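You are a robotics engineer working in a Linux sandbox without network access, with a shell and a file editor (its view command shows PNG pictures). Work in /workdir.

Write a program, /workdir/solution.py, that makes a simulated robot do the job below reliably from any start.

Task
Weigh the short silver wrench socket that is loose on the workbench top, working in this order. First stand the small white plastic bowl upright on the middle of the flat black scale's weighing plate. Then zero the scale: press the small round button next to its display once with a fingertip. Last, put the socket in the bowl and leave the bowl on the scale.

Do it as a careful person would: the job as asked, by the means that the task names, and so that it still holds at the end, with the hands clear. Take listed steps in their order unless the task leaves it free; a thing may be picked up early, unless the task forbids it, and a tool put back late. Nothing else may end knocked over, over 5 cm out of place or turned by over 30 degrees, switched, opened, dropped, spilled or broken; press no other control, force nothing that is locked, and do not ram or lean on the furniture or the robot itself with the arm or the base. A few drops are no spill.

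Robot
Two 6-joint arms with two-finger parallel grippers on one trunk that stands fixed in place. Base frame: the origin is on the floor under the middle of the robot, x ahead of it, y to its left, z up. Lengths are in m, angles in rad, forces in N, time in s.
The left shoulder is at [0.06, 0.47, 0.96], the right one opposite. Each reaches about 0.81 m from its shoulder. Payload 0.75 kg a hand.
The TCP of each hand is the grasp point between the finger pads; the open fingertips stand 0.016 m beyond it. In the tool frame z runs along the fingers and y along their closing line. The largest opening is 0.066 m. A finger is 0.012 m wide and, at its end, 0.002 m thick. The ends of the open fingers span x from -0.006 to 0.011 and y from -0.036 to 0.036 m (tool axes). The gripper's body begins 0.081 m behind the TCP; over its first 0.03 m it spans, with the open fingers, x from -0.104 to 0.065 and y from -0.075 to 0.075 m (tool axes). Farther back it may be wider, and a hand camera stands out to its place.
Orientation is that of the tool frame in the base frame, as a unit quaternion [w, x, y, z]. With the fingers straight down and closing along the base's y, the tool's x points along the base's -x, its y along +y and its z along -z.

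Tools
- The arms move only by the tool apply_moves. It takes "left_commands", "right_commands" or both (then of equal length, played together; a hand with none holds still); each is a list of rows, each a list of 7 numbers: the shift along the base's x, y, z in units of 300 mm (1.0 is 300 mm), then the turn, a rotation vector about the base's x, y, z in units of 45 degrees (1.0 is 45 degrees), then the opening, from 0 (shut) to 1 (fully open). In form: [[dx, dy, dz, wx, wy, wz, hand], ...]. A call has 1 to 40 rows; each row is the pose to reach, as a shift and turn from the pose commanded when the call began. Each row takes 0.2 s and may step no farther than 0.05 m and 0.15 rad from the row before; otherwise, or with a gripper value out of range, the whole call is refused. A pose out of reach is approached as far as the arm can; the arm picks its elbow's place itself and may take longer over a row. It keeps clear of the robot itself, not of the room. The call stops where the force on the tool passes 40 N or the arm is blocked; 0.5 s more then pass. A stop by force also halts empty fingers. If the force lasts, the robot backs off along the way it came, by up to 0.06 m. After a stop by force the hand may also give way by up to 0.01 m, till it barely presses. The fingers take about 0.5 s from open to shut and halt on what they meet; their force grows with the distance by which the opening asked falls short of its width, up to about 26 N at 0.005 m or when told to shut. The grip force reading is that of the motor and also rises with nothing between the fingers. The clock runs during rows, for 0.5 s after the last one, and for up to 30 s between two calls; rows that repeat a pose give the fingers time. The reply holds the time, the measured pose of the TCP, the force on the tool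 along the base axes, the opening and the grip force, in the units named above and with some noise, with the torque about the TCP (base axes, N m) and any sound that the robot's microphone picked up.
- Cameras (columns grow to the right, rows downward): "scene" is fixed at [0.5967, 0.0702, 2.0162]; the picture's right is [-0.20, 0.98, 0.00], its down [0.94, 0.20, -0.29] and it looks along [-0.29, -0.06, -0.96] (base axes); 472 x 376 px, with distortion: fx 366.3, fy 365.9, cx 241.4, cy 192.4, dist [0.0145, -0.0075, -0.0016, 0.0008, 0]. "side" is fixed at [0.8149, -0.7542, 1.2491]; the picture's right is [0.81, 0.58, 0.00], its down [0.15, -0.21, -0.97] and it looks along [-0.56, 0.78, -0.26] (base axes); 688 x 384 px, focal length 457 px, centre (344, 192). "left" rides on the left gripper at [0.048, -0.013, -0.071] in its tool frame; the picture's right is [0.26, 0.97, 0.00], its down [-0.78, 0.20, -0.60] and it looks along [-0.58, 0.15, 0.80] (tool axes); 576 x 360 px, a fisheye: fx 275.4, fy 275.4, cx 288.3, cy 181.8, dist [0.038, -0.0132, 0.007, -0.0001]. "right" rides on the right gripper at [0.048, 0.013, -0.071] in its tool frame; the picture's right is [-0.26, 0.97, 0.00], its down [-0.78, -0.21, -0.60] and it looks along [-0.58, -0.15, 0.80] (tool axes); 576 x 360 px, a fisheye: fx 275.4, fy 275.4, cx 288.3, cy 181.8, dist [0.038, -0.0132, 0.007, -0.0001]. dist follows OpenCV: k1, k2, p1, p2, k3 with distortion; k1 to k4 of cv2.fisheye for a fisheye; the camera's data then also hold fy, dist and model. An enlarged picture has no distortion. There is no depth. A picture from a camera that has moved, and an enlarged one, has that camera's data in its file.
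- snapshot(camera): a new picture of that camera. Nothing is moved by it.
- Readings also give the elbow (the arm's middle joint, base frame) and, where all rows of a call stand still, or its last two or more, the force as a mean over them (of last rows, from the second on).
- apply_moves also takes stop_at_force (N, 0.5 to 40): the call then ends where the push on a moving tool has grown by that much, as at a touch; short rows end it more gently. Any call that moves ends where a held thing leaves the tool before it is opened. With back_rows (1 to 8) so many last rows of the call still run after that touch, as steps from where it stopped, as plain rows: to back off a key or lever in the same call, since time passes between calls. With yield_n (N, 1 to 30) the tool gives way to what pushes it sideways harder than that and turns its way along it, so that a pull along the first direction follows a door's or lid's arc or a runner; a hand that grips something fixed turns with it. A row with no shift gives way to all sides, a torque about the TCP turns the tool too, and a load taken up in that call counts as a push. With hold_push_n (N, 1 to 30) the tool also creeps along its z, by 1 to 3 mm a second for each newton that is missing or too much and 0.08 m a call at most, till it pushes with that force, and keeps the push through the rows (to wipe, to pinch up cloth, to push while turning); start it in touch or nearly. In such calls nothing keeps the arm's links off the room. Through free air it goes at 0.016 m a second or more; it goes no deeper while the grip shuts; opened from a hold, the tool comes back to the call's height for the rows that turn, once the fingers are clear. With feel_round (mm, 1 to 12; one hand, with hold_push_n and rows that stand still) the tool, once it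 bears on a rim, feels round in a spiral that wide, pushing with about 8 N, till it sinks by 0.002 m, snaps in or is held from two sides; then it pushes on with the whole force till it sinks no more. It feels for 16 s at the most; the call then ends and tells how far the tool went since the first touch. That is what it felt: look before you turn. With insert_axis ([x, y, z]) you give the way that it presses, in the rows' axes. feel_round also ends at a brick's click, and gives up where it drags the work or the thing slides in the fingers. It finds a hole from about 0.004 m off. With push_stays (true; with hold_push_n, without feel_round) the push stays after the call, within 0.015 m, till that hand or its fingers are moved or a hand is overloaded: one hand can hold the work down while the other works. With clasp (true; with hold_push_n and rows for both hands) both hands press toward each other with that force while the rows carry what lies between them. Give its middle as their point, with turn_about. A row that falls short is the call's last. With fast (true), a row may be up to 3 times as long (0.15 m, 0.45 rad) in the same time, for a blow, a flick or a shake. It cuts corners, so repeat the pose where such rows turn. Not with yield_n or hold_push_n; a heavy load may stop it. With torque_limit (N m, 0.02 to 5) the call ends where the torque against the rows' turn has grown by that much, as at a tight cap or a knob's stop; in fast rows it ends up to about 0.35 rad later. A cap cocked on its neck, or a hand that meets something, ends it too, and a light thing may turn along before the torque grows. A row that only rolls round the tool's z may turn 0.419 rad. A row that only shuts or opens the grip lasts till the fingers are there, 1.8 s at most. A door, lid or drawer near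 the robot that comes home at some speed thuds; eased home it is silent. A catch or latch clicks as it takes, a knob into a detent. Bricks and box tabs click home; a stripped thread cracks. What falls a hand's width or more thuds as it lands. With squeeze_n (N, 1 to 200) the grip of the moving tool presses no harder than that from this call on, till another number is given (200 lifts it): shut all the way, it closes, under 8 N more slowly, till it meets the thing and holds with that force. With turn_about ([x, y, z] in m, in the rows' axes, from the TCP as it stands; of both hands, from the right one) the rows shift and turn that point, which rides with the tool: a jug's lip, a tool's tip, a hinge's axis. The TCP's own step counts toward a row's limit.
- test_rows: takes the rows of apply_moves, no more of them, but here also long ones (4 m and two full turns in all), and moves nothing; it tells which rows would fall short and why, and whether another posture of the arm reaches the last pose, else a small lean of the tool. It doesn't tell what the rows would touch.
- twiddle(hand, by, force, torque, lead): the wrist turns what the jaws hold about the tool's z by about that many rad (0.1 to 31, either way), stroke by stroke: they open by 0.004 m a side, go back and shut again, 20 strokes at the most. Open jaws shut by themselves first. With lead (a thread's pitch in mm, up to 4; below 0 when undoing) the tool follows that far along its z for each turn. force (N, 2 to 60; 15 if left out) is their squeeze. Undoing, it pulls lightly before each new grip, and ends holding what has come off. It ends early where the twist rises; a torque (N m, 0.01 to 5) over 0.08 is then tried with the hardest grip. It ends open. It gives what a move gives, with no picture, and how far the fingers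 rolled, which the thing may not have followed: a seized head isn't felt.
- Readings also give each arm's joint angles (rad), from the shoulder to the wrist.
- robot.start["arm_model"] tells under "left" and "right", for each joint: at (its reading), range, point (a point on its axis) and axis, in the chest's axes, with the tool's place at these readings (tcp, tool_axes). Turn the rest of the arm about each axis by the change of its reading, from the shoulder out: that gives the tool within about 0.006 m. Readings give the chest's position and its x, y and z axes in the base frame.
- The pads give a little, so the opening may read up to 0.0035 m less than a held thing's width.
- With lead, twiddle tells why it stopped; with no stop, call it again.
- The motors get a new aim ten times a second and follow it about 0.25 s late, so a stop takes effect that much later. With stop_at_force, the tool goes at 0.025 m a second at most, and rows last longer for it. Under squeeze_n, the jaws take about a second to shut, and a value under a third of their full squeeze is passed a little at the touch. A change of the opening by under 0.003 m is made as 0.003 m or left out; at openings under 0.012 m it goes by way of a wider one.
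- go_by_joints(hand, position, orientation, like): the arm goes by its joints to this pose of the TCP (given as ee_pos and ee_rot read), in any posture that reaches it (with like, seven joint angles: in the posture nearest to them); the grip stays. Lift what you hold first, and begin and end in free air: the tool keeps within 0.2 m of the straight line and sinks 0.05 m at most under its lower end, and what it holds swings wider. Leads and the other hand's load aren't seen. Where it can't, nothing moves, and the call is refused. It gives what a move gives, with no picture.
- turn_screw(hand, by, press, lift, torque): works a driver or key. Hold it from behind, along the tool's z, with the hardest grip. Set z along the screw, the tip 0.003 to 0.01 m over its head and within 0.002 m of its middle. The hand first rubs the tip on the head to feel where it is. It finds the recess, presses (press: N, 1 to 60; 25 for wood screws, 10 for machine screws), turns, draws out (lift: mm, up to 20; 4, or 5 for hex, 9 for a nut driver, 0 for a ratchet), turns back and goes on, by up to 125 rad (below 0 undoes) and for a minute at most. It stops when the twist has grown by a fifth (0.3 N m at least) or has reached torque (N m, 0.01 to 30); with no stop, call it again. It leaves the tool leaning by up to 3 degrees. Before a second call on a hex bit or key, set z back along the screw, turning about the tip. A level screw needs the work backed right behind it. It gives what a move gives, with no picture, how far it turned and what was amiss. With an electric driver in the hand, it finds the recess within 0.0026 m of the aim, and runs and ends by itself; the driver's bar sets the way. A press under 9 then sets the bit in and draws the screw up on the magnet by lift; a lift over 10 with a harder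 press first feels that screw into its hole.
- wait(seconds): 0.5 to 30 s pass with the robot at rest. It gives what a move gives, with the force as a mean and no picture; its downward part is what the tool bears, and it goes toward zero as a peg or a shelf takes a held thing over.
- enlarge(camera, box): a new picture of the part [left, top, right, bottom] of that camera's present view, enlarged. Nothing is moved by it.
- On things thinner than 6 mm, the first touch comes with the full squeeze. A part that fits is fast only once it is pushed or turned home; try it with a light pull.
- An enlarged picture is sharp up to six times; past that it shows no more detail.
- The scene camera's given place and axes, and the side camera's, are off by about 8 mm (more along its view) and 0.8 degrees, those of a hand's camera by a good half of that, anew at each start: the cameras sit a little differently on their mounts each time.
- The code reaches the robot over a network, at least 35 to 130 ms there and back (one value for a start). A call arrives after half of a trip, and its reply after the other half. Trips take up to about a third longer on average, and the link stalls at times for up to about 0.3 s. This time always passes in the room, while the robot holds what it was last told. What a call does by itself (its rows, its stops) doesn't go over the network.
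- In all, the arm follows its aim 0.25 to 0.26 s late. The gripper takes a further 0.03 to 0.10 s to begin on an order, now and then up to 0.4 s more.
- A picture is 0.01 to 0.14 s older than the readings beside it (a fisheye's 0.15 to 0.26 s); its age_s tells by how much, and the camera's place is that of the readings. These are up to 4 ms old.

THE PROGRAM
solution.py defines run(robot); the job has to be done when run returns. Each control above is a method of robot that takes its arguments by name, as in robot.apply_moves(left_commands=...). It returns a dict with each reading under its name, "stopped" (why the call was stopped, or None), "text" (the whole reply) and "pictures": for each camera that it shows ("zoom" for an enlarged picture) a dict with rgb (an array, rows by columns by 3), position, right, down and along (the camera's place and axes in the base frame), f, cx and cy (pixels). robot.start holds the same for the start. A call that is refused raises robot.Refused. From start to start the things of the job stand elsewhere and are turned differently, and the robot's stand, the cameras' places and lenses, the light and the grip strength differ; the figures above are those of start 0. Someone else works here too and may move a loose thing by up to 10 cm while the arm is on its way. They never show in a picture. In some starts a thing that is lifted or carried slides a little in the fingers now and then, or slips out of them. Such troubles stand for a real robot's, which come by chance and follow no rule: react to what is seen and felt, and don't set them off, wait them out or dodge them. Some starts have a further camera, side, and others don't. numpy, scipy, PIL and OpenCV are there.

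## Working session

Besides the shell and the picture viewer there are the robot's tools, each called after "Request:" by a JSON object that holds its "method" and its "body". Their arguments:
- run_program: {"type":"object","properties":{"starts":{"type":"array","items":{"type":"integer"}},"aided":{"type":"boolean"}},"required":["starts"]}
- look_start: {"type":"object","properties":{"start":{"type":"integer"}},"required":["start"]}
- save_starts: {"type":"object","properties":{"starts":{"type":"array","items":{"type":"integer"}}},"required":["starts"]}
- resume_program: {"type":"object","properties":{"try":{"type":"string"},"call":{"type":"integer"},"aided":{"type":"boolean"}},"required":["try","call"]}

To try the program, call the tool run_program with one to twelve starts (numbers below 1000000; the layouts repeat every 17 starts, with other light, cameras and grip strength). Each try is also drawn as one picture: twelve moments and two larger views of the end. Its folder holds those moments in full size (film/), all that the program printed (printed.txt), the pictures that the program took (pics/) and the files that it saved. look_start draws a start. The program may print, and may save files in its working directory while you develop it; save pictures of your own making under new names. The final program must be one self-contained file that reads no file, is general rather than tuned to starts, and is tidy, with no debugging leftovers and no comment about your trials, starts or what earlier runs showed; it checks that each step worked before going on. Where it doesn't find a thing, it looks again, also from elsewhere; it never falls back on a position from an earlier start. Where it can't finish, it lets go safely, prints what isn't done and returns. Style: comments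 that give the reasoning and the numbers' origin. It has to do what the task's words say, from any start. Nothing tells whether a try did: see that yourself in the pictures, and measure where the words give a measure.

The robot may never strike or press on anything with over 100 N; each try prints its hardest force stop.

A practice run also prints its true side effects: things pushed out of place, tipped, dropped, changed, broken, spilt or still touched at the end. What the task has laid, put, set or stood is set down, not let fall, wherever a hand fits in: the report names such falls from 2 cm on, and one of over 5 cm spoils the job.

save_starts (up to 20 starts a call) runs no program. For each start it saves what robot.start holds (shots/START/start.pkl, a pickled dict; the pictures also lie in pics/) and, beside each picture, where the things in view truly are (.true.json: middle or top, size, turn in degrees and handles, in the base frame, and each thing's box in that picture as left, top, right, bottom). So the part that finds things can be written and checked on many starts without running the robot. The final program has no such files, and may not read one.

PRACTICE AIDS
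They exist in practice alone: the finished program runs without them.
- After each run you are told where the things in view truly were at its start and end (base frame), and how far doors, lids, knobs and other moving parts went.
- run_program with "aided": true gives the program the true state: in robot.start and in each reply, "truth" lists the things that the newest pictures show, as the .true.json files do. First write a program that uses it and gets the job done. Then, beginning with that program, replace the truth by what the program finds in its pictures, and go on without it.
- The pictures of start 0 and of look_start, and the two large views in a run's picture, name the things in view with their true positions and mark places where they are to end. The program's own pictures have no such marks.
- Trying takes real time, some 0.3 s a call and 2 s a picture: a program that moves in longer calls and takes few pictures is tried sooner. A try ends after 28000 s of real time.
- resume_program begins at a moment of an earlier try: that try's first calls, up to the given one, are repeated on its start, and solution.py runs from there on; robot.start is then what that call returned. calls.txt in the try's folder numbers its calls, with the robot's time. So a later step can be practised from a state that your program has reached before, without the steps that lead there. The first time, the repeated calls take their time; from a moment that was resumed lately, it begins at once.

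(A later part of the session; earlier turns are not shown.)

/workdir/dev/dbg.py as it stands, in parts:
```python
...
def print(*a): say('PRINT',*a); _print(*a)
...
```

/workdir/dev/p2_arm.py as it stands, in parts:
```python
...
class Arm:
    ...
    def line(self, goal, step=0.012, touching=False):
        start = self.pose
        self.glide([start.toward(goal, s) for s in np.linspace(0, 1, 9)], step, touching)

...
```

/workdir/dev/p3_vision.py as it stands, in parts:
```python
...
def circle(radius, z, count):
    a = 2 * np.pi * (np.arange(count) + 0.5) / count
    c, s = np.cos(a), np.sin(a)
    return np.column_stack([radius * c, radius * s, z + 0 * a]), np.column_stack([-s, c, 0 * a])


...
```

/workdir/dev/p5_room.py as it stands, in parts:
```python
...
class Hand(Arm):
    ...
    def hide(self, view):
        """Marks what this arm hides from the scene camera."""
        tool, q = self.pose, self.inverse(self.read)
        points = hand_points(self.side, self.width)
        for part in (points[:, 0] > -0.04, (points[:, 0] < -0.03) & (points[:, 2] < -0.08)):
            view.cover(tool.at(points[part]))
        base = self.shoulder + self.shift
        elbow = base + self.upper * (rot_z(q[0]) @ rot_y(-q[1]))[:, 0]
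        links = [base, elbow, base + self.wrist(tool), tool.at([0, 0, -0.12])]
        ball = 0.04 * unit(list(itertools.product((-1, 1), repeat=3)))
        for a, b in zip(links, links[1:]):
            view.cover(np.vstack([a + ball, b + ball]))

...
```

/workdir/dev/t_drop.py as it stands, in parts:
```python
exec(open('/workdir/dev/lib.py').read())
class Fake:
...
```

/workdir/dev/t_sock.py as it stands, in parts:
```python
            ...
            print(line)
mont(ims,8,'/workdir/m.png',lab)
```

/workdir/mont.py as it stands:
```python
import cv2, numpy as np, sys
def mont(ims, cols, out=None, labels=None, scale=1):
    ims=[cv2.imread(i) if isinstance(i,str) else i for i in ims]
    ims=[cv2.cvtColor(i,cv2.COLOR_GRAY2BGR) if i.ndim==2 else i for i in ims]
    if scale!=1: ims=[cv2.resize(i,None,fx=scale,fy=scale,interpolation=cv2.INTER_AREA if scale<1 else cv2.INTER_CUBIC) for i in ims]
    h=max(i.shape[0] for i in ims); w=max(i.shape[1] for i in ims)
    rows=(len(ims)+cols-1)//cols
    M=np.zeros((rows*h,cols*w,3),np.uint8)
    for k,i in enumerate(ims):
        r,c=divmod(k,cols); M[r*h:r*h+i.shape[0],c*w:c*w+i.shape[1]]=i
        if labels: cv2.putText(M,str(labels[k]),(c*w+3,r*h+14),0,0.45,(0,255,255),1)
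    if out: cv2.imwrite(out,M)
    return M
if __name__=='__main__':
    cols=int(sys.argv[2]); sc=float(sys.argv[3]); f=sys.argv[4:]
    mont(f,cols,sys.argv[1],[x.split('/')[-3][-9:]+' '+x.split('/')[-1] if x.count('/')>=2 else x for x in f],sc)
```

Request:
{"method": "run_program", "body": {"starts": [3,4,13,16,5], "aided": true}}

```text
start 3: the program ran to its end; ended at 171 s after 123 calls; force stops 0; side effects: socket was let fall 3 cm into its place; picture: runs/012_start3/film.png
truly, at the start (base frame, m): plastic bowl middle [0.512, 0.129, 0.938], turned -105.0 degrees; parts scale pan top [0.588, -0.06, 0.918], turned -90.0 degrees; parts scale tare button middle [0.484, -0.115, 0.919], slid to -0.0 (shut 0.0, open 0.002); socket middle [0.661, -0.343, 0.92], turned -164.0 degrees; woodworking vise jaw middle [0.375, -0.32, 0.835], slid to 0.0 (shut -0.12, open 0.044); parts scale middle [0.57, -0.06, 0.909], turned -90.0 degrees; green mat middle [0.615, -0.36, 0.904], turned -90.0 degrees; woodworking vise handle middle [0.322, -0.324, 0.741], turned to 0.0 degrees (shut 0.0, open 360.0)
truly, at the end (base frame, m): plastic bowl middle [0.584, -0.061, 0.956], turned -118.0 degrees; parts scale pan top [0.588, -0.06, 0.918], turned -90.0 degrees; parts scale tare button middle [0.484, -0.115, 0.919], slid to -0.0 (shut 0.0, open 0.002); socket middle [0.591, -0.052, 0.936], turned -138.0 degrees; woodworking vise jaw middle [0.375, -0.32, 0.835], slid to 0.0 (shut -0.12, open 0.044); pliers jaw middle [0.573, -0.573, 0.908], turned to 0.0 degrees (shut 0.0, open 28.0); combination pliers middle [0.575, -0.593, 0.908], turned -8.0 degrees
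truly, parts that move: parts scale tare button slides from 0 (shut) to 2 (open) mm: -0 at the start, -0 to 2 on the way, -0 at the end; woodworking vise jaw slides from -120 (shut) to 44 (open) mm: 0 at the start, 0 to 0 on the way, 0 at the end; woodworking vise handle turns from 0 (shut) to 360 (open) degrees: 0 at the start, 0 to 0 on the way, 0 at the end; pliers jaw turns from 0 (shut) to 28 (open) degrees: 0 at the start, 0 to 0 on the way, 0 at the end; right top bench drawer slides from 0 (shut) to 451 (open) mm: 0 at the start, 0 to 0 on the way, 0 at the end
Trouble: no hand can carry the bowl to the plate.
Done: the socket is in the bowl, on the scale that was zeroed with it.

start 4: the program ran to its end; ended at 199 s after 154 calls; force stops 0; side effects: none; picture: runs/012_start4/film.png
truly, at the start (base frame, m): plastic bowl middle [0.461, 0.274, 0.938], turned -172.0 degrees; parts scale pan top [0.488, 0.09, 0.918], turned -90.0 degrees; parts scale tare button middle [0.384, 0.035, 0.919], slid to -0.0 (shut 0.0, open 0.002); socket middle [0.568, -0.161, 0.92], turned 19.0 degrees; combination pliers middle [0.475, -0.443, 0.908], turned -8.0 degrees; pliers jaw middle [0.473, -0.423, 0.908], turned to 0.0 degrees (shut 0.0, open 28.0); parts scale middle [0.47, 0.09, 0.909], turned -90.0 degrees; green mat middle [0.515, -0.21, 0.904], turned -90.0 degrees; sandpaper sheet middle [0.612, -0.627, 0.903], its own corners [[0.482, -0.541, 0.903], [0.622, -0.783, 0.903], [0.743, -0.713, 0.903], [0.603, -0.471, 0.903]], 100% lying open; wooden lath middle [0.63, -0.61, 0.913], turned -78.0 degrees; woodworking vise jaw middle [0.275, -0.17, 0.835], slid to 0.0 (shut -0.12, open 0.044)
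truly, at the end (base frame, m): plastic bowl middle [0.486, 0.053, 0.956], turned 160.0 degrees; parts scale pan top [0.484, 0.055, 0.918], turned -100.0 degrees; parts scale tare button middle [0.372, 0.019, 0.919], slid to -0.0 (shut 0.0, open 0.002); socket middle [0.491, 0.051, 0.936], turned 13.0 degrees; pliers jaw middle [0.473, -0.423, 0.908], turned to 0.0 degrees (shut 0.0, open 28.0); combination pliers middle [0.475, -0.443, 0.908], turned -8.0 degrees; woodworking vise jaw middle [0.275, -0.17, 0.835], slid to 0.0 (shut -0.12, open 0.044); green mat middle [0.515, -0.21, 0.904], turned -90.0 degrees
truly, parts that move: parts scale tare button slides from 0 (shut) to 2 (open) mm: -0 at the start, -0 to 2 on the way, -0 at the end; pliers jaw turns from 0 (shut) to 28 (open) degrees: 0 at the start, 0 to 0 on the way, 0 at the end; woodworking vise jaw slides from -120 (shut) to 44 (open) mm: 0 at the start, 0 to 0 on the way, 0 at the end; right top bench drawer slides from 0 (shut) to 451 (open) mm: 0 at the start, 0 to 0 on the way, 0 at the end; woodworking vise handle turns from 0 (shut) to 360 (open) degrees: 0 at the start, 0 to 0 on the way, 0 at the end
Done: the socket is in the bowl, on the scale that was zeroed with it.

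start 13: the program ran to its end; ended at 153 s after 113 calls; force stops 0; side effects: none; picture: runs/012_start13/film.png
truly, at the start (base frame, m): plastic bowl middle [0.546, 0.167, 0.938], turned -89.0 degrees; parts scale pan top [0.538, -0.01, 0.918], turned -90.0 degrees; parts scale tare button middle [0.434, -0.065, 0.919], slid to -0.0 (shut 0.0, open 0.002); socket middle [0.532, -0.201, 0.92], turned 145.0 degrees; woodworking vise jaw middle [0.325, -0.27, 0.835], slid to 0.0 (shut -0.12, open 0.044); parts scale middle [0.52, -0.01, 0.909], turned -90.0 degrees; green mat middle [0.565, -0.31, 0.904], turned -90.0 degrees; woodworking vise handle middle [0.272, -0.274, 0.741], turned to 0.0 degrees (shut 0.0, open 360.0)
truly, at the end (base frame, m): plastic bowl middle [0.541, -0.008, 0.956], turned -118.0 degrees; parts scale pan top [0.538, -0.01, 0.918], turned -90.0 degrees; parts scale tare button middle [0.434, -0.065, 0.919], slid to -0.0 (shut 0.0, open 0.002); socket middle [0.561, 0.012, 0.936], turned 158.0 degrees; pliers jaw middle [0.523, -0.523, 0.908], turned to 0.0 degrees (shut 0.0, open 28.0); combination pliers middle [0.525, -0.543, 0.908], turned -8.0 degrees; woodworking vise jaw middle [0.325, -0.27, 0.835], slid to 0.0 (shut -0.12, open 0.044); green mat middle [0.565, -0.31, 0.904], turned -90.0 degrees
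truly, parts that move: parts scale tare button slides from 0 (shut) to 2 (open) mm: -0 at the start, -0 to 1 on the way, -0 at the end; woodworking vise jaw slides from -120 (shut) to 44 (open) mm: 0 at the start, 0 to 0 on the way, 0 at the end; woodworking vise handle turns from 0 (shut) to 360 (open) degrees: 0 at the start, 0 to 0 on the way, 0 at the end; pliers jaw turns from 0 (shut) to 28 (open) degrees: 0 at the start, 0 to 0 on the way, 0 at the end; right top bench drawer slides from 0 (shut) to 451 (open) mm: 0 at the start, 0 to 0 on the way, 0 at the end
Done: the socket is in the bowl, on the scale that was zeroed with it.

start 16: the program ran to its end; ended at 108 s after 86 calls; force stops 0; side effects: socket was let fall 3 cm into its place; picture: runs/012_start16/film.png
truly, at the start (base frame, m): plastic bowl middle [0.54, 0.166, 0.938], turned -84.0 degrees; parts scale pan top [0.588, -0.01, 0.918], turned -90.0 degrees; parts scale tare button middle [0.484, -0.065, 0.919], slid to -0.0 (shut 0.0, open 0.002); socket middle [0.576, -0.328, 0.92], turned -111.0 degrees; woodworking vise jaw middle [0.375, -0.27, 0.835], slid to 0.0 (shut -0.12, open 0.044); parts scale middle [0.57, -0.01, 0.909], turned -90.0 degrees; green mat middle [0.615, -0.31, 0.904], turned -90.0 degrees; woodworking vise handle middle [0.322, -0.274, 0.741], turned to 0.0 degrees (shut 0.0, open 360.0)
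truly, at the end (base frame, m): plastic bowl middle [0.587, -0.011, 0.956], turned -87.0 degrees; parts scale pan top [0.588, -0.01, 0.918], turned -90.0 degrees; parts scale tare button middle [0.484, -0.065, 0.919], slid to -0.0 (shut 0.0, open 0.002); socket middle [0.597, -0.003, 0.936], turned -82.0 degrees; woodworking vise jaw middle [0.375, -0.27, 0.835], slid to 0.0 (shut -0.12, open 0.044); pliers jaw middle [0.573, -0.523, 0.908], turned to 0.0 degrees (shut 0.0, open 28.0); combination pliers middle [0.575, -0.543, 0.908], turned -8.0 degrees
truly, parts that move: parts scale tare button slides from 0 (shut) to 2 (open) mm: -0 at the start, -0 to 2 on the way, -0 at the end; woodworking vise jaw slides from -120 (shut) to 44 (open) mm: 0 at the start, 0 to 0 on the way, 0 at the end; woodworking vise handle turns from 0 (shut) to 360 (open) degrees: 0 at the start, 0 to 0 on the way, 0 at the end; pliers jaw turns from 0 (shut) to 28 (open) degrees: 0 at the start, 0 to 0 on the way, 0 at the end; right top bench drawer slides from 0 (shut) to 451 (open) mm: 0 at the start, 0 to 0 on the way, 0 at the end
Done: the socket is in the bowl, on the scale that was zeroed with it.

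start 5: the program ran to its end; ended at 129 s after 97 calls; force stops 0; side effects: none; picture: runs/012_start5/film.png
truly, at the start (base frame, m): plastic bowl middle [0.477, 0.134, 0.938], turned 83.0 degrees; parts scale pan top [0.538, -0.06, 0.918], turned -90.0 degrees; parts scale tare button middle [0.434, -0.115, 0.919], slid to -0.0 (shut 0.0, open 0.002); socket middle [0.613, -0.349, 0.92], turned -170.0 degrees; parts scale middle [0.52, -0.06, 0.909], turned -90.0 degrees; woodworking vise jaw middle [0.325, -0.32, 0.835], slid to 0.0 (shut -0.12, open 0.044)
truly, at the end (base frame, m): plastic bowl middle [0.541, -0.06, 0.956], turned 73.0 degrees; parts scale pan top [0.538, -0.06, 0.918], turned -90.0 degrees; parts scale tare button middle [0.434, -0.115, 0.919], slid to -0.0 (shut 0.0, open 0.002); socket middle [0.554, -0.048, 0.936], turned -142.0 degrees; woodworking vise jaw middle [0.325, -0.32, 0.835], slid to 0.0 (shut -0.12, open 0.044); pliers jaw middle [0.523, -0.573, 0.908], turned to 0.0 degrees (shut 0.0, open 28.0); combination pliers middle [0.525, -0.593, 0.908], turned -8.0 degrees; green mat middle [0.565, -0.36, 0.904], turned -90.0 degrees; woodworking vise handle middle [0.272, -0.324, 0.741], turned to 0.0 degrees (shut 0.0, open 360.0)
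truly, parts that move: parts scale tare button slides from 0 (shut) to 2 (open) mm: -0 at the start, -0 to 2 on the way, -0 at the end; woodworking vise jaw slides from -120 (shut) to 44 (open) mm: 0 at the start, 0 to 0 on the way, 0 at the end; pliers jaw turns from 0 (shut) to 28 (open) degrees: 0 at the start, 0 to 0 on the way, 0 at the end; woodworking vise handle turns from 0 (shut) to 360 (open) degrees: 0 at the start, 0 to 0 on the way, 0 at the end; right top bench drawer slides from 0 (shut) to 451 (open) mm: 0 at the start, 0 to 0 on the way, 0 at the end
Trouble: the bowl is not where it was.
Done: the socket is in the bowl, on the scale that was zeroed with it.
```

```bash
cd /workdir/runs; cat > /workdir/dev/lg.sh <<'E'
#!/bin/sh
sed 's/ F \[[^]]*\]//; s/  */ /g; s/ top [0-9.]*//; s/\[ /[/g' /workdir/runs/$1/log.txt | cut -c1-${2:-140}
E
chmod +x /workdir/dev/lg.sh; /workdir/dev/lg.sh 012_start4; grep -h filled 012_*/log.txt
```

```text
 0.0 calib left True 0.97
 3.3 move#1 l to [260. 470.1 1159.8] lean 0 bend 1.48 err [-2.3 1.9 8.2] w 0.0660
 4.1 calib right True 0.96
 5.4 move#3 r to [260. -469.9 1159.8] lean 0 bend 1.48 err [-2. -0.5 4.2] w 0.0660
 6.3 locate#6 scale scene OK seen 1.00 match 0.96 -guess [1.4 -0.6 -8.3] tilt 1.6 -true [-2.6 -6.6 -8.3] 0
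 6.3 find scale [467.4 83.4 909.7]
 6.3 caddy 153.0020828910107
 6.3 locate#8 scale scene OK seen 1.00 match 0.91 -guess [0.7 -0.4 2.6] tilt 1.1 -true [-1.9 -7. -5.7] 0
 6.3 find scale [467.8 83.4 909.7]
 6.3 locate#10 bowl scene OK seen 1.00 match 0.99 -guess [3.8 -3.7 13.4] tilt 0.3 -true [-1.4 -11.2 5.1] 0
 6.3 find bowl [457.7 267.4 967.7]
 6.3 off centre False [-28.1 183.9]
 6.3 plan carry the bowl to the plate [0.2086, 'left', 0.0] 0.0s
 10.5 move#11 l to [461.2 352.6 1042.6] lean 16 bend 1.26 err [-0.3 0.3 -2.8] w 0.0660
 11.6 locate#13 bowl hand OK seen 0.61 match 1.00 -guess [1.7 8.9 6.6] tilt 0.8 -true [-1.6 2.3 -1.7] 0
 11.6 locate#14 bowl scene OK seen 0.96 match 1.00 -guess [1.9 -4.5 13.3] tilt 0.3 -true [-1.4 -11.1 5. ] 0
 11.6 adjust l [-2.3 -8.1 -7.5] [-0.7 -0.5 0. ]
 11.6 plan carry the bowl to the plate [0.2158, 'left', 0.0] 0.0s
 13.7 move#15 l to [461.2 341.5 1004.2] lean 16 bend 1.32 err [0.5 1.2 -1. ] w 0.0550
 14.8 locate#17 bowl hand OK seen 0.54 match 1.00 -guess [-0.9 0.1 0.1] tilt 0.4 -true [-4.2 -6.5 -8.2] 0
 14.8 adjust l [-1.4 -8. -8.1] [-1. -0.4 0. ]
 17.1 move#18 l to [461.2 330.4 965.8] lean 16 bend 1.41 err [1.5 -2.3 -0.2] w 0.0550
 17.1 settle [1.5 -2.3 -0.2]
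 18.5 grip 0.0 0.002
 20.3 move#20 l to [462.4 328. 988.4] lean 16 bend 1.35 err [-1. -1.3 -0.9] w 0.0020
 21.4 locate#22 bowl hand OK seen 0.46 match 0.88 -guess [-2.1 -8. -2.6] tilt 0.5 -true [1.6 -14.8 -11.3] 2
 24.6 move#23 l to [502. 152.7 1006.1] lean 16 bend 0.54 err [0.8 1.8 -1.1] w 0.0020
 25.7 locate#25 bowl hand OK seen 0.35 match 1.00 -guess [-3. 9. -0.1] tilt 1.6 -true [-2.5 -5. -7.3] 2
 25.7 locate#26 bowl scene OK seen 0.75 match 0.98 -guess [1. -3.1 12.7] tilt 1.7 -true [-1.5 -8.1 5.4] 2
 25.7 locate#26 scale scene NONE seen 0.83 match 0.41 -guess [-0. -26.1 14.4] tilt 0.3 -true [1.8 -0.7 6.1] 0
 25.7 aim shift [-2. -8.9 -8.1]
 27.7 move#27 l to [509.5 141.2 992.1] lean 16 bend 0.39 err [-0.8 -0.6 -0.1] w 0.0020
 27.7 settle [-0.8 -0.6 -0.1]
 29.3 move#28 l to [513.1 139.1 982.1] lean 16 bend 0.39 err [-0.5 0.2 4.2] w 0.0020
 30.9 grip 0.03 0.03
 33.2 move#30 l to [519.6 155.4 1043.6] lean 16 bend 0.20 err [-10.4 5.7 -8.4] w 0.0300
 37.5 move#31 l to [258. 461.2 1151.7] lean 1 bend 1.48 err [-3.4 0.2 -3.9] w 0.0660
 37.5 locate#32 scale scene NONE seen 1.00 match 0.38 -guess [-1.3 -26.1 5.9] tilt 0.5 -true [0.5 -0.7 -2.4] 0
 37.5 locate#34 scale scene OK seen 1.00 match 0.84 -guess [-2.5 -2.6 -4.4] tilt 0.5 -true [-2.5 -6.6 -12.7] 0
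 37.5 find scale [464.1 50.9 909.7]
 37.5 locate#35 bowl scene OK seen 1.00 match 1.00 -guess [0.1 -2.6 12.9] tilt 0.0 -true [-0.1 -9. 4.6] 0
 37.5 find bowl [484.4 83. 985.7]
 37.5 off centre False [2.6 35.2]
 37.5 plan carry the bowl to the plate [0.2682, 'left', 0.0] 0.0s
 43.3 move#36 l to [399.2 79.4 1060.6] lean 16 bend 0.72 err [2.6 -2.3 -11.2] w 0.0660
 44.4 locate#38 bowl hand OK seen 0.91 match 0.98 -guess [0.1 0.9 2. ] tilt 0.4 -true [-1.5 -6.1 -6.3] 0
 44.4 locate#39 bowl scene OK seen 0.81 match 1.00 -guess [1.5 -2. 13.4] tilt 0.0 -true [-0.1 -9. 5.1] 0
 44.4 adjust l [-2.4 -9.5 -10.5] [-1.2 -0.8 -0. ]
 44.4 plan carry the bowl to the plate [0.2675, 'left', 0.0] 0.0s
 46.3 move#40 l to [410.4 79.4 1022.2] lean 16 bend 0.82 err [-1.7 -1.6 -0.8] w 0.0550
 47.4 locate#42 bowl hand OK seen 0.88 match 0.97 -guess [-0.2 0. -0.9] tilt 0.5 -true [-1.8 -7. -9.2] 0
 47.4 adjust l [-2.2 -9.8 -9.8] [-0.8 -0.8 -0. ]
 49.7 move#43 l to [421.5 79.4 983.8] lean 16 bend 0.92 err [-0.1 0.4 -1.1] w 0.0550
 49.7 settle [-0.1 0.4 -1.1]
 51.1 grip 0.0 0.002
 52.9 move#45 l to [422.1 79.7 1007. ] lean 16 bend 0.85 err [-0.1 0.6 -0.5] w 0.0020
 54.0 locate#47 bowl hand OK seen 0.54 match 0.98 -guess [-3. -4.1 -0.5] tilt 1.4 -true [-2.5 -8. -8.3] 1
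 55.4 move#48 l to [422.6 51.2 1004.9] lean 16 bend 0.71 err [0.6 1. 1.9] w 0.0020
 56.5 locate#50 bowl hand OK seen 0.54 match 0.98 -guess [0.1 -0. -0.3] tilt 0.3 -true [-2.2 -6.4 -8.4] 1
 56.5 locate#51 bowl scene OK seen 0.75 match 1.00 -guess [2.2 -1.4 14.6] tilt 0.3 -true [-0. -7.8 6.2] 1
 56.5 locate#51 scale scene OK seen 0.42 match 0.98 -guess [0.1 -0.2 10.6] tilt 0.1 -true [-1.8 -7.2 2.3] 0
 56.5 aim shift [-1.7 -9.4 -9.8]
 58.3 move#52 l to [422.4 51. 991.1] lean 16 bend 0.76 err [-0.2 -0.5 -1.2] w 0.0020
 58.3 settle [-0.2 -0.5 -1.2]
 59.8 move#53 l to [422.4 51. 981.1] lean 16 bend 0.80 err [1.7 -0.1 1.2] w 0.0020
 61.8 grip 0.03 0.03
 64.0 move#55 l to [407.6 53.3 1040.2] lean 16 bend 0.65 err [2. 0.2 -3.6] w 0.0300
 69.1 move#56 l to [258.3 460.7 1150. ] lean 1 bend 1.48 err [-7.2 -0.4 3.6] w 0.0660
 69.1 locate#57 scale scene OK seen 1.00 match 0.95 -guess [0.1 0.4 1.9] tilt 1.5 -true [-1.9 -6.7 -6.4] 0
 69.1 find scale [463.9 51.6 909.7]
 69.1 locate#58 bowl scene OK seen 1.00 match 1.00 -guess [3.6 -2.5 12.9] tilt 0.1 -true [0.4 -7.8 4.6] 0
 69.1 find bowl [484. 46.8 985.7]
 69.1 off centre True [2.3 -1.7]
 69.1 locate#59 scale scene OK seen 1.00 match 0.92 -guess [0.3 -0.3 2.1] tilt 1.4 -true [-1.8 -6.7 -6.2] 0
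 69.1 find scale [464. 51.6 909.7]
 69.1 locate#60 bowl scene OK seen 1.00 match 1.00 -guess [1.5 -1.6 13. ] tilt 0.1 -true [0.5 -7.8 4.7] 0
 69.1 find bowl [484. 46.7 985.7]
 69.1 off centre True [2.3 -1.7]
 69.1 plan reach the button [0.2545, 'left'] 0.1s
 75.0 move#61 l to [370. 16.8 988.8] lean 5 bend 0.59 err [0.1 -2. -11.7] w 0.0000
 76.0 locate#63 scale hand OK seen 0.61 match 0.97 -guess [2.7 -0.5 1.6] tilt 1.5 -true [0.7 -7. -6.8] 0
 76.0 adjust l [-2.8 -8.3 -8.7] [-1.3 0.6 -0. ]
 77.7 move#64 l to [372.5 13.2 958.8] lean 5 bend 0.67 err [1.3 0. -5.3] w 0.0000
 78.7 locate#66 scale hand OK seen 0.58 match 0.98 -guess [0.5 0.1 0.1] tilt 0.4 -true [-1.5 -6.3 -8.2] 0
 78.7 adjust l [-3. -8.6 -8.3] [-1.2 0.9 0.1]
 80.7 move#67 l to [372.5 13.2 935.8] lean 5 bend 0.75 err [-0.5 0.9 -0.2] w 0.0000
 80.7 settle [-0.5 0.9 -0.2]
 82.3 move#68 l to [372.5 13.2 923.8] lean 5 bend 0.79 err [-1.8 -1.1 5.5] w 0.0000
 84.1 move#69 l to [372.5 13.2 958.8] lean 5 bend 0.68 err [-0.9 -0.2 -0.9] w 0.0000
 85.2 locate#71 scale hand OK seen 0.58 match 0.98 -guess [-0.2 -0. 0.1] tilt 0.1 -true [-2.2 -6.5 -8.2] 0
 85.2 adjust l [-2.8 -8.5 -8.3] [-1.2 1. 0. ]
 85.2 zero? False
 87.2 move#72 l to [368.2 18.8 998.2] lean 5 bend 0.59 err [-0.1 0.2 2.8] w 0.0000
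 92.3 move#73 l to [257.2 461.6 1151.5] lean 2 bend 1.48 err [-5.8 0.8 5.7] w 0.0656
 92.3 zero? False
 92.3 locate#75 scale scene OK seen 1.00 match 0.91 -guess [0.3 -0.3 2.3] tilt 1.4 -true [-1.7 -6.7 -6. ] 0
 92.3 find scale [464. 51.5 909.7]
 92.3 locate#76 bowl scene OK seen 1.00 match 1.00 -guess [1.5 -1.6 13. ] tilt 0.1 -true [0.5 -7.8 4.7] 0
 92.3 find bowl [484. 46.7 985.7]
 92.3 off centre True [2.3 -1.7]
 92.3 plan reach the button [0.262, 'left'] 0.1s
 97.9 move#77 l to [371.1 15.4 988.8] lean 5 bend 0.59 err [0.4 -1.7 -7.4] w 0.0000
 99.0 locate#79 scale hand OK seen 0.62 match 0.97 -guess [-0.5 -0.1 0. ] tilt 0.1 -true [-2.5 -6.5 -8.3] 0
 99.0 adjust l [-2.4 -8.4 -8.4] [-1.2 0.9 -0. ]
100.6 move#80 l to [372.6 13.2 958.8] lean 5 bend 0.68 err [-1.7 0.7 -5.8] w 0.0000
101.7 locate#82 scale hand OK seen 0.58 match 0.98 -guess [0.6 -0.4 0.3] tilt 0.3 -true [-1.4 -6.8 -8. ] 0
101.7 adjust l [-2.6 -8.4 -8.4] [-1.2 1.2 0.2]
101.7 zero? False
103.7 move#83 l to [372.6 13.2 935.8] lean 5 bend 0.76 err [-2.2 -0.3 -7.5] w 0.0000
105.7 settle [-0.2 -1.3 0.4]
107.6 move#86 l to [372.6 13.2 920.8] lean 5 bend 0.80 err [0.3 -1.5 6.2] w 0.0000
109.8 move#87 l to [372.6 13.2 958.8] lean 5 bend 0.69 err [-0.6 -0.8 -1.1] w 0.0000
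110.9 locate#89 scale hand OK seen 0.59 match 0.98 -guess [-0.1 0.1 -0.1] tilt 0.1 -true [-2. -6.3 -8.4] 0
110.9 adjust l [-2.5 -8.4 -8.1] [-1.1 1.3 0.1]
110.9 zero? True
112.9 move#90 l to [368.2 18.1 999.8] lean 5 bend 0.59 err [-0.1 0.3 -0.1] w 0.0000
118.0 move#91 l to [257.5 461.7 1151.7] lean 2 bend 1.48 err [-5. -0.8 5.2] w 0.0658
118.0 zero? True
118.0 locate#93 scale scene OK seen 1.00 match 0.91 -guess [0.3 -0.2 2.2] tilt 1.4 -true [-1.7 -6.7 -6.1] 0
118.0 find scale [464. 51.6 909.7]
118.0 locate#94 bowl scene OK seen 1.00 match 1.00 -guess [1.5 -1.6 13. ] tilt 0.1 -true [0.5 -7.8 4.7] 0
118.0 find bowl [484. 46.7 985.7]
118.0 off centre True [2.3 -1.7]
118.0 filled False [4049, 132, 0, 0, 0]
118.0 locate#97 socket scene OK seen 1.00 match 0.83 -guess [0.8 0.9 12. ] tilt 0.0 -true [0.8 -6.1 -2.3] 0
118.0 find socket [568.5 -168.2 919.7]
118.0 plan reach the socket [0.0154, 'right', 0.009] 0.5s
118.0 relay 0.0154 [439.1 -91.3 919.7]
118.0 plan reach the socket [0.0236] 0.0s
125.4 move#100 r to [559.4 -173.6 1000.8] lean 15 bend 0.61 err [-1.2 -0.6 -7.4] w 0.0660
126.5 locate#102 socket hand OK seen 1.00 match 1.00 -guess [-0.2 9.3 16.3] tilt 1.2 -true [0.4 2. 2. ] 0
126.5 locate#103 socket scene NONE seen 0.00 match 0.00 -guess [42.3 -33.3 0. ] tilt 0.0 -true [42.8 -40.5 -14.3] 0
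126.5 adjust r [0.2 -9.3 -16.3] [0. 0. 0.]
126.5 plan reach the socket [0.0264] 0.0s
128.2 move#104 r to [563.9 -171. 956.4] lean 15 bend 0.62 err [0.9 -2.1 -5.2] w 0.0660
129.3 locate#106 socket hand OK seen 1.00 match 0.98 -guess [-0.7 0.4 -0.9] tilt 1.5 -true [-0.2 -6.8 -15.2] 0
129.3 adjust r [0.9 -9.7 -15.4] [0. 0. 0.]
131.8 move#107 r to [568.3 -168.3 922.1] lean 15 bend 0.69 err [2.2 2.6 2.8] w 0.0500
133.8 settle [-0.9 -0.1 -2.1]
135.0 grip 0.0 0.0256
136.8 move#111 r to [567.4 -168.5 946.4] lean 15 bend 0.61 err [0. -0.2 0.8] w 0.0251
137.8 locate#113 socket hand OK seen 0.79 match 1.00 -guess [-1.3 -0.1 -10.4] tilt 0.4 -true [-0.6 -7.6 -14.1] 2
140.9 move#114 r to [439.3 -91.3 956.8] lean 15 bend 0.99 err [0.8 -0.1 -1.7] w 0.0251
142.0 locate#116 socket hand OK seen 0.79 match 1.00 -guess [0.2 0. -0.2] tilt 0.2 -true [-0.4 -5.7 -14.4] 2
143.5 move#117 r to [439.1 -91.3 940. ] lean 14 bend 1.03 err [-0.2 1.1 3.7] w 0.0251
144.5 settle [0.4 -0.8 -1.1]
145.9 move#119 r to [439.1 -91.3 930. ] lean 14 bend 1.05 err [0.5 1.1 1.6] w 0.0252
147.9 grip 0.0401 0.0402
151.1 move#121 r to [439.4 -90.5 1021.8] lean 15 bend 0.76 err [-1.1 0.7 2.3] w 0.0402
155.6 move#122 r to [260.9 -479.6 1144.4] lean 0 bend 1.48 err [-3.8 0.6 3.7] w 0.0660
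155.6 locate#123 scale scene OK seen 1.00 match 0.97 -guess [0. -0.1 1.3] tilt 1.5 -true [-2. -6.6 -7. ] 0
155.6 find scale [463.9 51.6 909.7]
155.6 locate#124 bowl scene OK seen 1.00 match 1.00 -guess [1.5 -1.6 13. ] tilt 0.1 -true [0.5 -7.8 4.7] 0
155.6 find bowl [484. 46.7 985.7]
155.6 off centre True [2.4 -1.8]
155.6 filled False [4051, 118, 0, 0, 0]
155.6 locate#126 socket scene OK seen 1.00 match 0.98 -guess [1.5 -0.4 13.5] tilt 0.0 -true [0.5 -6.7 -0.8] 0
155.6 find socket [438.5 -92. 919.7]
155.6 plan reach the socket [-0.002, 'left', 0.016] 1.2s
155.6 relay -0.0020 None
155.6 plan reach the socket [2.0217] 0.0s
163.5 move#127 l to [403.7 -73.8 989.3] lean 40 bend 0.59 err [3.4 -0. -6.2] w 0.0658
164.6 locate#129 socket hand OK seen 1.00 match 0.98 -guess [-1.2 0.2 7.1] tilt 1.3 -true [-2.6 -6.8 -7.2] 0
164.6 locate#130 socket scene OK seen 1.00 match 0.95 -guess [2.1 0.4 13.9] tilt 0.1 -true [0.6 -6.6 -0.4] 0
164.6 adjust l [-1.3 -8.7 -15.2] [-1.1 1.3 0.1]
164.6 plan reach the socket [2.0347] 0.0s
166.5 move#131 l to [418.5 -83.1 949. ] lean 40 bend 0.55 err [-1.7 1.5 -5.3] w 0.0658
167.6 locate#133 socket hand OK seen 1.00 match 0.93 -guess [0.7 0.3 -0.1] tilt 1.1 -true [-0.8 -6.8 -14.4] 0
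167.6 adjust l [-2. -8.9 -15.2] [-1.1 1.3 0.1]
170.0 move#134 l to [432.4 -90.3 918.7] lean 40 bend 0.48 err [-0.9 -0.8 -0.9] w 0.0497
170.0 settle [-0.9 -0.8 -0.9]
171.2 grip 0.0 0.0254
173.0 move#136 l to [429.8 -86.6 943.3] lean 40 bend 0.47 err [0.5 0.2 -10.2] w 0.0254
174.0 locate#138 socket hand OK seen 0.86 match 0.67 -guess [3.5 -2.4 -0.6] tilt 0.8 -true [1.9 -8. -15.6] 1
174.0 plan reach into the bowl [0.0025] 0.3s
177.9 move#139 l to [464. 66.1 1038.2] lean 12 bend 0.31 err [0.2 3.1 7.8] w 0.0251
179.0 locate#141 bowl hand OK seen 0.76 match 0.93 -guess [-1.7 -0.1 -7.2] tilt 1.5 -true [-2.7 -6.4 -15.5] 0
179.0 adjust l [-2.1 -9.1 -8.4] [-0.9 -0.2 0.1]
180.3 locate#143 socket hand OK seen 0.81 match 0.76 -guess [-1.8 1.5 -1.9] tilt 25.2 -true [3.4 -12.7 -10.5] 26
180.3 plan reach into the bowl [0.0021] 0.2s
184.9 move#144 l to [491.4 39.2 959.8] lean 14 bend 0.39 err [1.1 -0.6 18. ] w 0.0251
186.8 settle [0.8 1.2 7. ]
188.8 move#147 l to [493.9 36.8 949.8] lean 14 bend 0.39 err [0.7 0.4 6.2] w 0.0251
190.5 grip 0.031100000000000003 0.0311
193.9 move#149 l to [465.5 66.1 1046.5] lean 14 bend 0.38 err [0.3 1.8 4.4] w 0.0311
198.5 move#150 l to [257.9 461. 1151.4] lean 1 bend 1.48 err [-5.3 1. 7.5] w 0.0660
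198.5 locate#151 scale scene OK seen 1.00 match 0.95 -guess [0.3 -0.2 1.7] tilt 1.5 -true [-1.9 -6.6 -6.6] 0
198.5 find scale [463.9 51.6 909.7]
198.5 locate#152 bowl scene OK seen 1.00 match 1.00 -guess [1.6 -1.9 12.9] tilt 0.1 -true [-0.4 -8.1 4.6] 0
198.5 find bowl [484.2 46.4 985.7]
198.5 off centre True [2.5 -2.1]
198.5 filled True [4049, 1121, 606, 479, 276]
198.5 zero? False
198.5 PRINT Done: the socket is in the bowl, on the scale that was zeroed with it.
198.5 END 154 calls 62 pictures
108.0 filled False [4049, 227, 0, 0, 0]
151.9 filled True [4049, 942, 459, 330, 199]
 67.4 filled False [4049, 181, 1, 0, 0]
107.6 filled True [4049, 1247, 585, 419, 279]
130.1 filled False [4049, 202, 7, 0, 0]
170.5 filled True [4049, 1239, 606, 430, 281]
118.0 filled False [4049, 132, 0, 0, 0]
155.6 filled False [4051, 118, 0, 0, 0]
198.5 filled True [4049, 1121, 606, 479, 276]
 88.3 filled False [4049, 258, 15, 0, 0]
128.2 filled True [4049, 1205, 691, 493, 283]
```

```bash
cd /workdir/dev; for s in 3 13 16; do echo == $s; ./lg.sh 012_start$s | grep -A14 "plan reach into" | grep -v "scale\|find\|centre" | tail -17| head -13; done; ./lg.sh 012_start3 | grep -B8 -A3 PRINT | head -24;  ./lg.sh 012_start13 | grep -A1 "plan carry\|zero?\|off centre"| grep -v "^--\|locate" | head -30
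```

```text
== 3
147.0 plan reach into the bowl [0.0234] 0.1s
151.5 move#108 r to [558.6 -85.1 1055.6] lean 34 bend 0.23 err [-2. 0.4 3.1] w 0.0253
152.5 locate#110 bowl hand OK seen 0.57 match 0.86 -guess [5.2 -4.5 -9.2] tilt 1.4 -true [-6.7 -18. -3.1] 0
152.5 adjust r [-15.5 -10.7 11.9] [2.9 -2.2 0.9]
153.7 locate#112 socket hand OK seen 0.76 match 0.91 -guess [0.2 0.1 -0.1] tilt 13.7 -true [-12.5 -14.1 5.1] 12
153.7 plan reach into the bowl [0.026] 0.1s
157.2 move#113 r to [567.1 -77.6 997.8] lean 32 bend 0.29 err [1.4 0.1 -2.7] w 0.0253
159.1 settle [-0. -1.5 -5.6]
160.6 move#116 r to [569.8 -75.5 987.8] lean 32 bend 0.29 err [-0.2 2. 8.9] w 0.0253
162.2 grip 0.0313 0.0315
165.6 move#118 r to [537.5 -98. 1086.8] lean 33 bend 0.29 err [0.3 2.2 4. ] w 0.0315
170.5 move#119 r to [244.3 -480.6 1171.8] lean 4 bend 1.48 err [-7.4 0.3 3.2] w 0.0660
170.5 locate#121 bowl scene OK seen 1.00 match 1.00 -guess [-1.2 -2.9 12.3] tilt 0.1 -true [-12.1 -15.3 18.4] 0
== 13
127.6 plan reach into the bowl [0.0252] 0.1s
131.4 move#98 r to [525.3 -15.7 1035.4] lean 36 bend 0.31 err [-0.7 -0.3 3.4] w 0.0249
132.6 locate#100 bowl hand OK seen 0.57 match 0.84 -guess [6.7 -5. -8.9] tilt 0.6 -true [4.9 0.3 -22.1] 0
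132.6 adjust r [-7. 10.8 -11.3] [0.5 -4. 1.4]
133.9 locate#102 socket hand OK seen 0.69 match 0.90 -guess [0.1 0. -0. ] tilt 23.2 -true [-6.8 0.9 -14.7] 22
133.9 plan reach into the bowl [0.0252] 0.1s
137.7 move#103 r to [543.9 1.8 975.4] lean 36 bend 0.33 err [0.8 0.4 3.7] w 0.0249
139.8 settle [0.3 1.1 -7.3]
141.1 move#106 r to [546.3 4. 965.4] lean 36 bend 0.33 err [-2. -1.4 0.5] w 0.0249
143.1 grip 0.030899999999999997 0.0311
146.6 move#108 r to [517.1 -22.5 1054.3] lean 36 bend 0.36 err [-1.1 -3. -3.8] w 0.0311
151.9 move#109 r to [253. -459.1 1148.7] lean 4 bend 1.48 err [-4.3 1. 7.3] w 0.0661
151.9 locate#111 bowl scene OK seen 1.00 match 1.00 -guess [3. 6.7 14.3] tilt 0.1 -true [-0.7 10. 1.1] 0
== 16
 84.3 plan reach into the bowl [0.0341] 0.1s
 88.8 move#71 r to [553.8 -26.5 1045.9] lean 38 bend 0.28 err [-1.2 0.4 3.9] w 0.0249
 89.8 locate#73 bowl hand OK seen 0.69 match 0.90 -guess [-0.9 -8.3 -7.2] tilt 1.3 -true [-8.9 -3. -9.2] 0
 89.8 adjust r [-6.9 6.9 -1.8] [2.1 0.8 -2.9]
 91.1 locate#75 socket hand OK seen 0.76 match 0.97 -guess [-0.4 -0.4 0.2] tilt 23.7 -true [-11.4 3.4 -3.5] 23
 91.1 plan reach into the bowl [0.0328] 0.1s
 94.3 move#76 r to [573.4 -9.1 993.7] lean 38 bend 0.22 err [-1.8 -1.4 -2.6] w 0.0249
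 96.5 settle [0.2 1.6 -6. ]
 97.8 move#79 r to [575.9 -7. 983.7] lean 38 bend 0.22 err [0.4 -0.1 -0.8] w 0.0249
 98.9 grip 0.030899999999999997 0.0309
102.3 move#81 r to [547.9 -31.4 1074.5] lean 38 bend 0.20 err [0.2 -1.6 -3.8] w 0.0309
107.6 move#82 r to [253.1 -463.1 1158.2] lean 2 bend 1.48 err [-7.9 0.5 -2.2] w 0.0660
107.6 locate#84 bowl scene OK seen 1.00 match 1.00 -guess [1.9 3.3 14.3] tilt 0.3 -true [-5.1 10.6 12.2] 0
 6.2 locate#10 bowl scene OK seen 1.00 match 0.94 -guess [1.3 -3.8 14.1] tilt 0.8 -true [-12.7 -19. 20.2] 0
 6.2 find bowl [499. 115.2 982.1]
 6.2 off centre False [-76. 189.]
 6.2 plan carry the bowl to the plate [2.1194, 'right', 0.0] 0.0s
 12.8 move#11 r to [420.7 50.8 1033.3] lean 43 bend 0.86 err [-0.4 -0.6 -8.5] w 0.0660
 13.9 locate#13 bowl hand OK seen 0.63 match 1.00 -guess [10.1 7.9 -21.1] tilt 4.3 -true [-2.9 -5.9 -15. ] 0
 13.9 locate#14 bowl scene OK seen 0.82 match 0.96 -guess [0.1 -6.1 15.8] tilt 0.3 -true [-12.9 -19.9 21.9] 0
 13.9 adjust r [-12. -12.1 13.2] [3.9 -1.8 0. ]
 13.9 PRINT Trouble: no hand can carry the bowl to the plate.
 19.8 move#15 r to [247.8 -482. 1173.1] lean 4 bend 1.48 err [-0.8 1.4 5.4] w 0.0660
 19.8 locate#16 scale scene OK seen 1.00 match 0.97 -guess [-0. -0.2 1.2] tilt 1.4 -true [-12.9 -14.1 7.3] 0
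 19.8 find scale [557.1 -73.9 924.1]
--
170.5 move#119 r to [244.3 -480.6 1171.8] lean 4 bend 1.48 err [-7.4 0.3 3.2] w 0.0660
170.5 locate#120 scale scene OK seen 1.00 match 0.96 -guess [-0. -0.4 2.3] tilt 1.0 -true [-12.8 -14.2 8.4] 0
170.5 find scale [557.3 -73.8 924.1]
170.5 locate#121 bowl scene OK seen 1.00 match 1.00 -guess [-1.2 -2.9 12.3] tilt 0.1 -true [-12.1 -15.3 18.4] 0
170.5 find bowl [572.5 -74. 1000.1]
170.5 off centre True [-2.7 -0.3]
170.5 filled True [4049, 1239, 606, 430, 281]
170.5 zero? False
170.5 PRINT Done: the socket is in the bowl, on the scale that was zeroed with it.
170.5 END 123 calls 49 pictures
 8.0 off centre False [7.2 177.6]
 8.0 plan carry the bowl to the plate [0.5566, 'left', 0.0] 0.0s
 15.4 move#11 l to [466.6 212.3 1037.7] lean 16 bend 1.18 err [1.8 -0.4 -5.5] w 0.0661
 16.6 plan carry the bowl to the plate [2.5846, 'left', 0.0] 0.0s
 20.3 move#15 l to [474.8 208.3 994.9] lean 25 bend 1.24 err [-1.9 -0.5 -3.8] w 0.0549
 51.0 off centre True [1.7 -2.9]
 51.0 off centre True [1.7 -2.9]
 51.0 plan reach the button [0.2563, 'right'] 0.1s
 67.6 zero? True
 69.7 move#51 r to [427.8 -70.8 988.8] lean 4 bend 0.59 err [1.1 -0.4 4.2] w 0.0000
 74.5 zero? True
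 74.5 off centre False [-21.8 -1. ]
 74.5 plan carry the bowl to the plate [0.5502, 'right', 0.0] 0.0s
 79.9 move#56 r to [457.4 -70.6 1055.7] lean 16 bend 0.45 err [-1.3 3.1 -14.4] w 0.0661
 81.0 plan carry the bowl to the plate [0.6176, 'right', 0.0] 0.0s
 83.0 move#60 r to [465. -62.5 1017.3] lean 16 bend 0.53 err [1.3 0.4 0.3] w 0.0549
108.0 off centre True [2.3 0.2]
108.0 filled False [4049, 227, 0, 0, 0]
151.9 off centre True [4.5 2.3]
151.9 filled True [4049, 942, 459, 330, 199]
151.9 zero? False
151.9 PRINT Done: the socket is in the bowl, on the scale that was zeroed with it.
```

```bash
cd /workdir/dev; cat > an_lag.py <<'E'
exec(open('/workdir/dev/lib.py').read())
np.set_printoptions(precision=4)
runs=sorted(glob.glob('/workdir/runs/01[1-9]*/lag.pkl'))
rows=[]
for r in runs:
    L=pickle.load(open(r,'rb')); prev={}
    for side,touch,load,anch,cmd,read,way,path in L:
        if side in prev and anch and not touch: rows.append((r[14:-8],side,cmd,read,way,read-prev[side],load))
        prev[side]=read
W,H=450,330
img=np.full((2*H,3*W,3),255,np.uint8)
def feats(q):
    fore=0.3*np.cos(q[1]-q[2]); up=0.3059*np.cos(q[1]); tool=0.2*np.cos(q[1]-q[2]-q[4])
    return up,fore,tool
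for j,(col,name) in enumerate(((1,'shoulder'),(2,'elbow'),(4,'pitch'))):
    for rr,xs in enumerate(('reach','bend')):
        for run,side,cmd,read,way,d,load in rows:
            if d[col]*way[col]<0.004: continue
            up,fore,tool=feats(read)
            x=((up+fore+0.5*tool)/0.7 if col==1 else (fore+0.5*tool)/0.4 if col==2 else (tool+0.05)/0.25) if rr==0 else read[2]/1.8
            y=(read-cmd)[col]
            cv2.circle(img,(int(j*W+x*W),int(rr*H+H/2-y/0.08*H/2)),2,(0,0,255) if way[col]>0 else (255,0,0),-1)
        cv2.line(img,(j*W,rr*H+H//2),(j*W+W,rr*H+H//2),(0,0,0)); cv2.rectangle(img,(j*W,rr*H),(j*W+W,rr*H+H),(0,0,0)); cv2.putText(img,name+' vs '+xs+' (+-0.08)',(j*W+5,rr*H+15),0,0.5,(0,0,0))
cv2.imwrite('/workdir/m.png',img); print(len(rows))
E
python an_lag.py
```

```text
306
```

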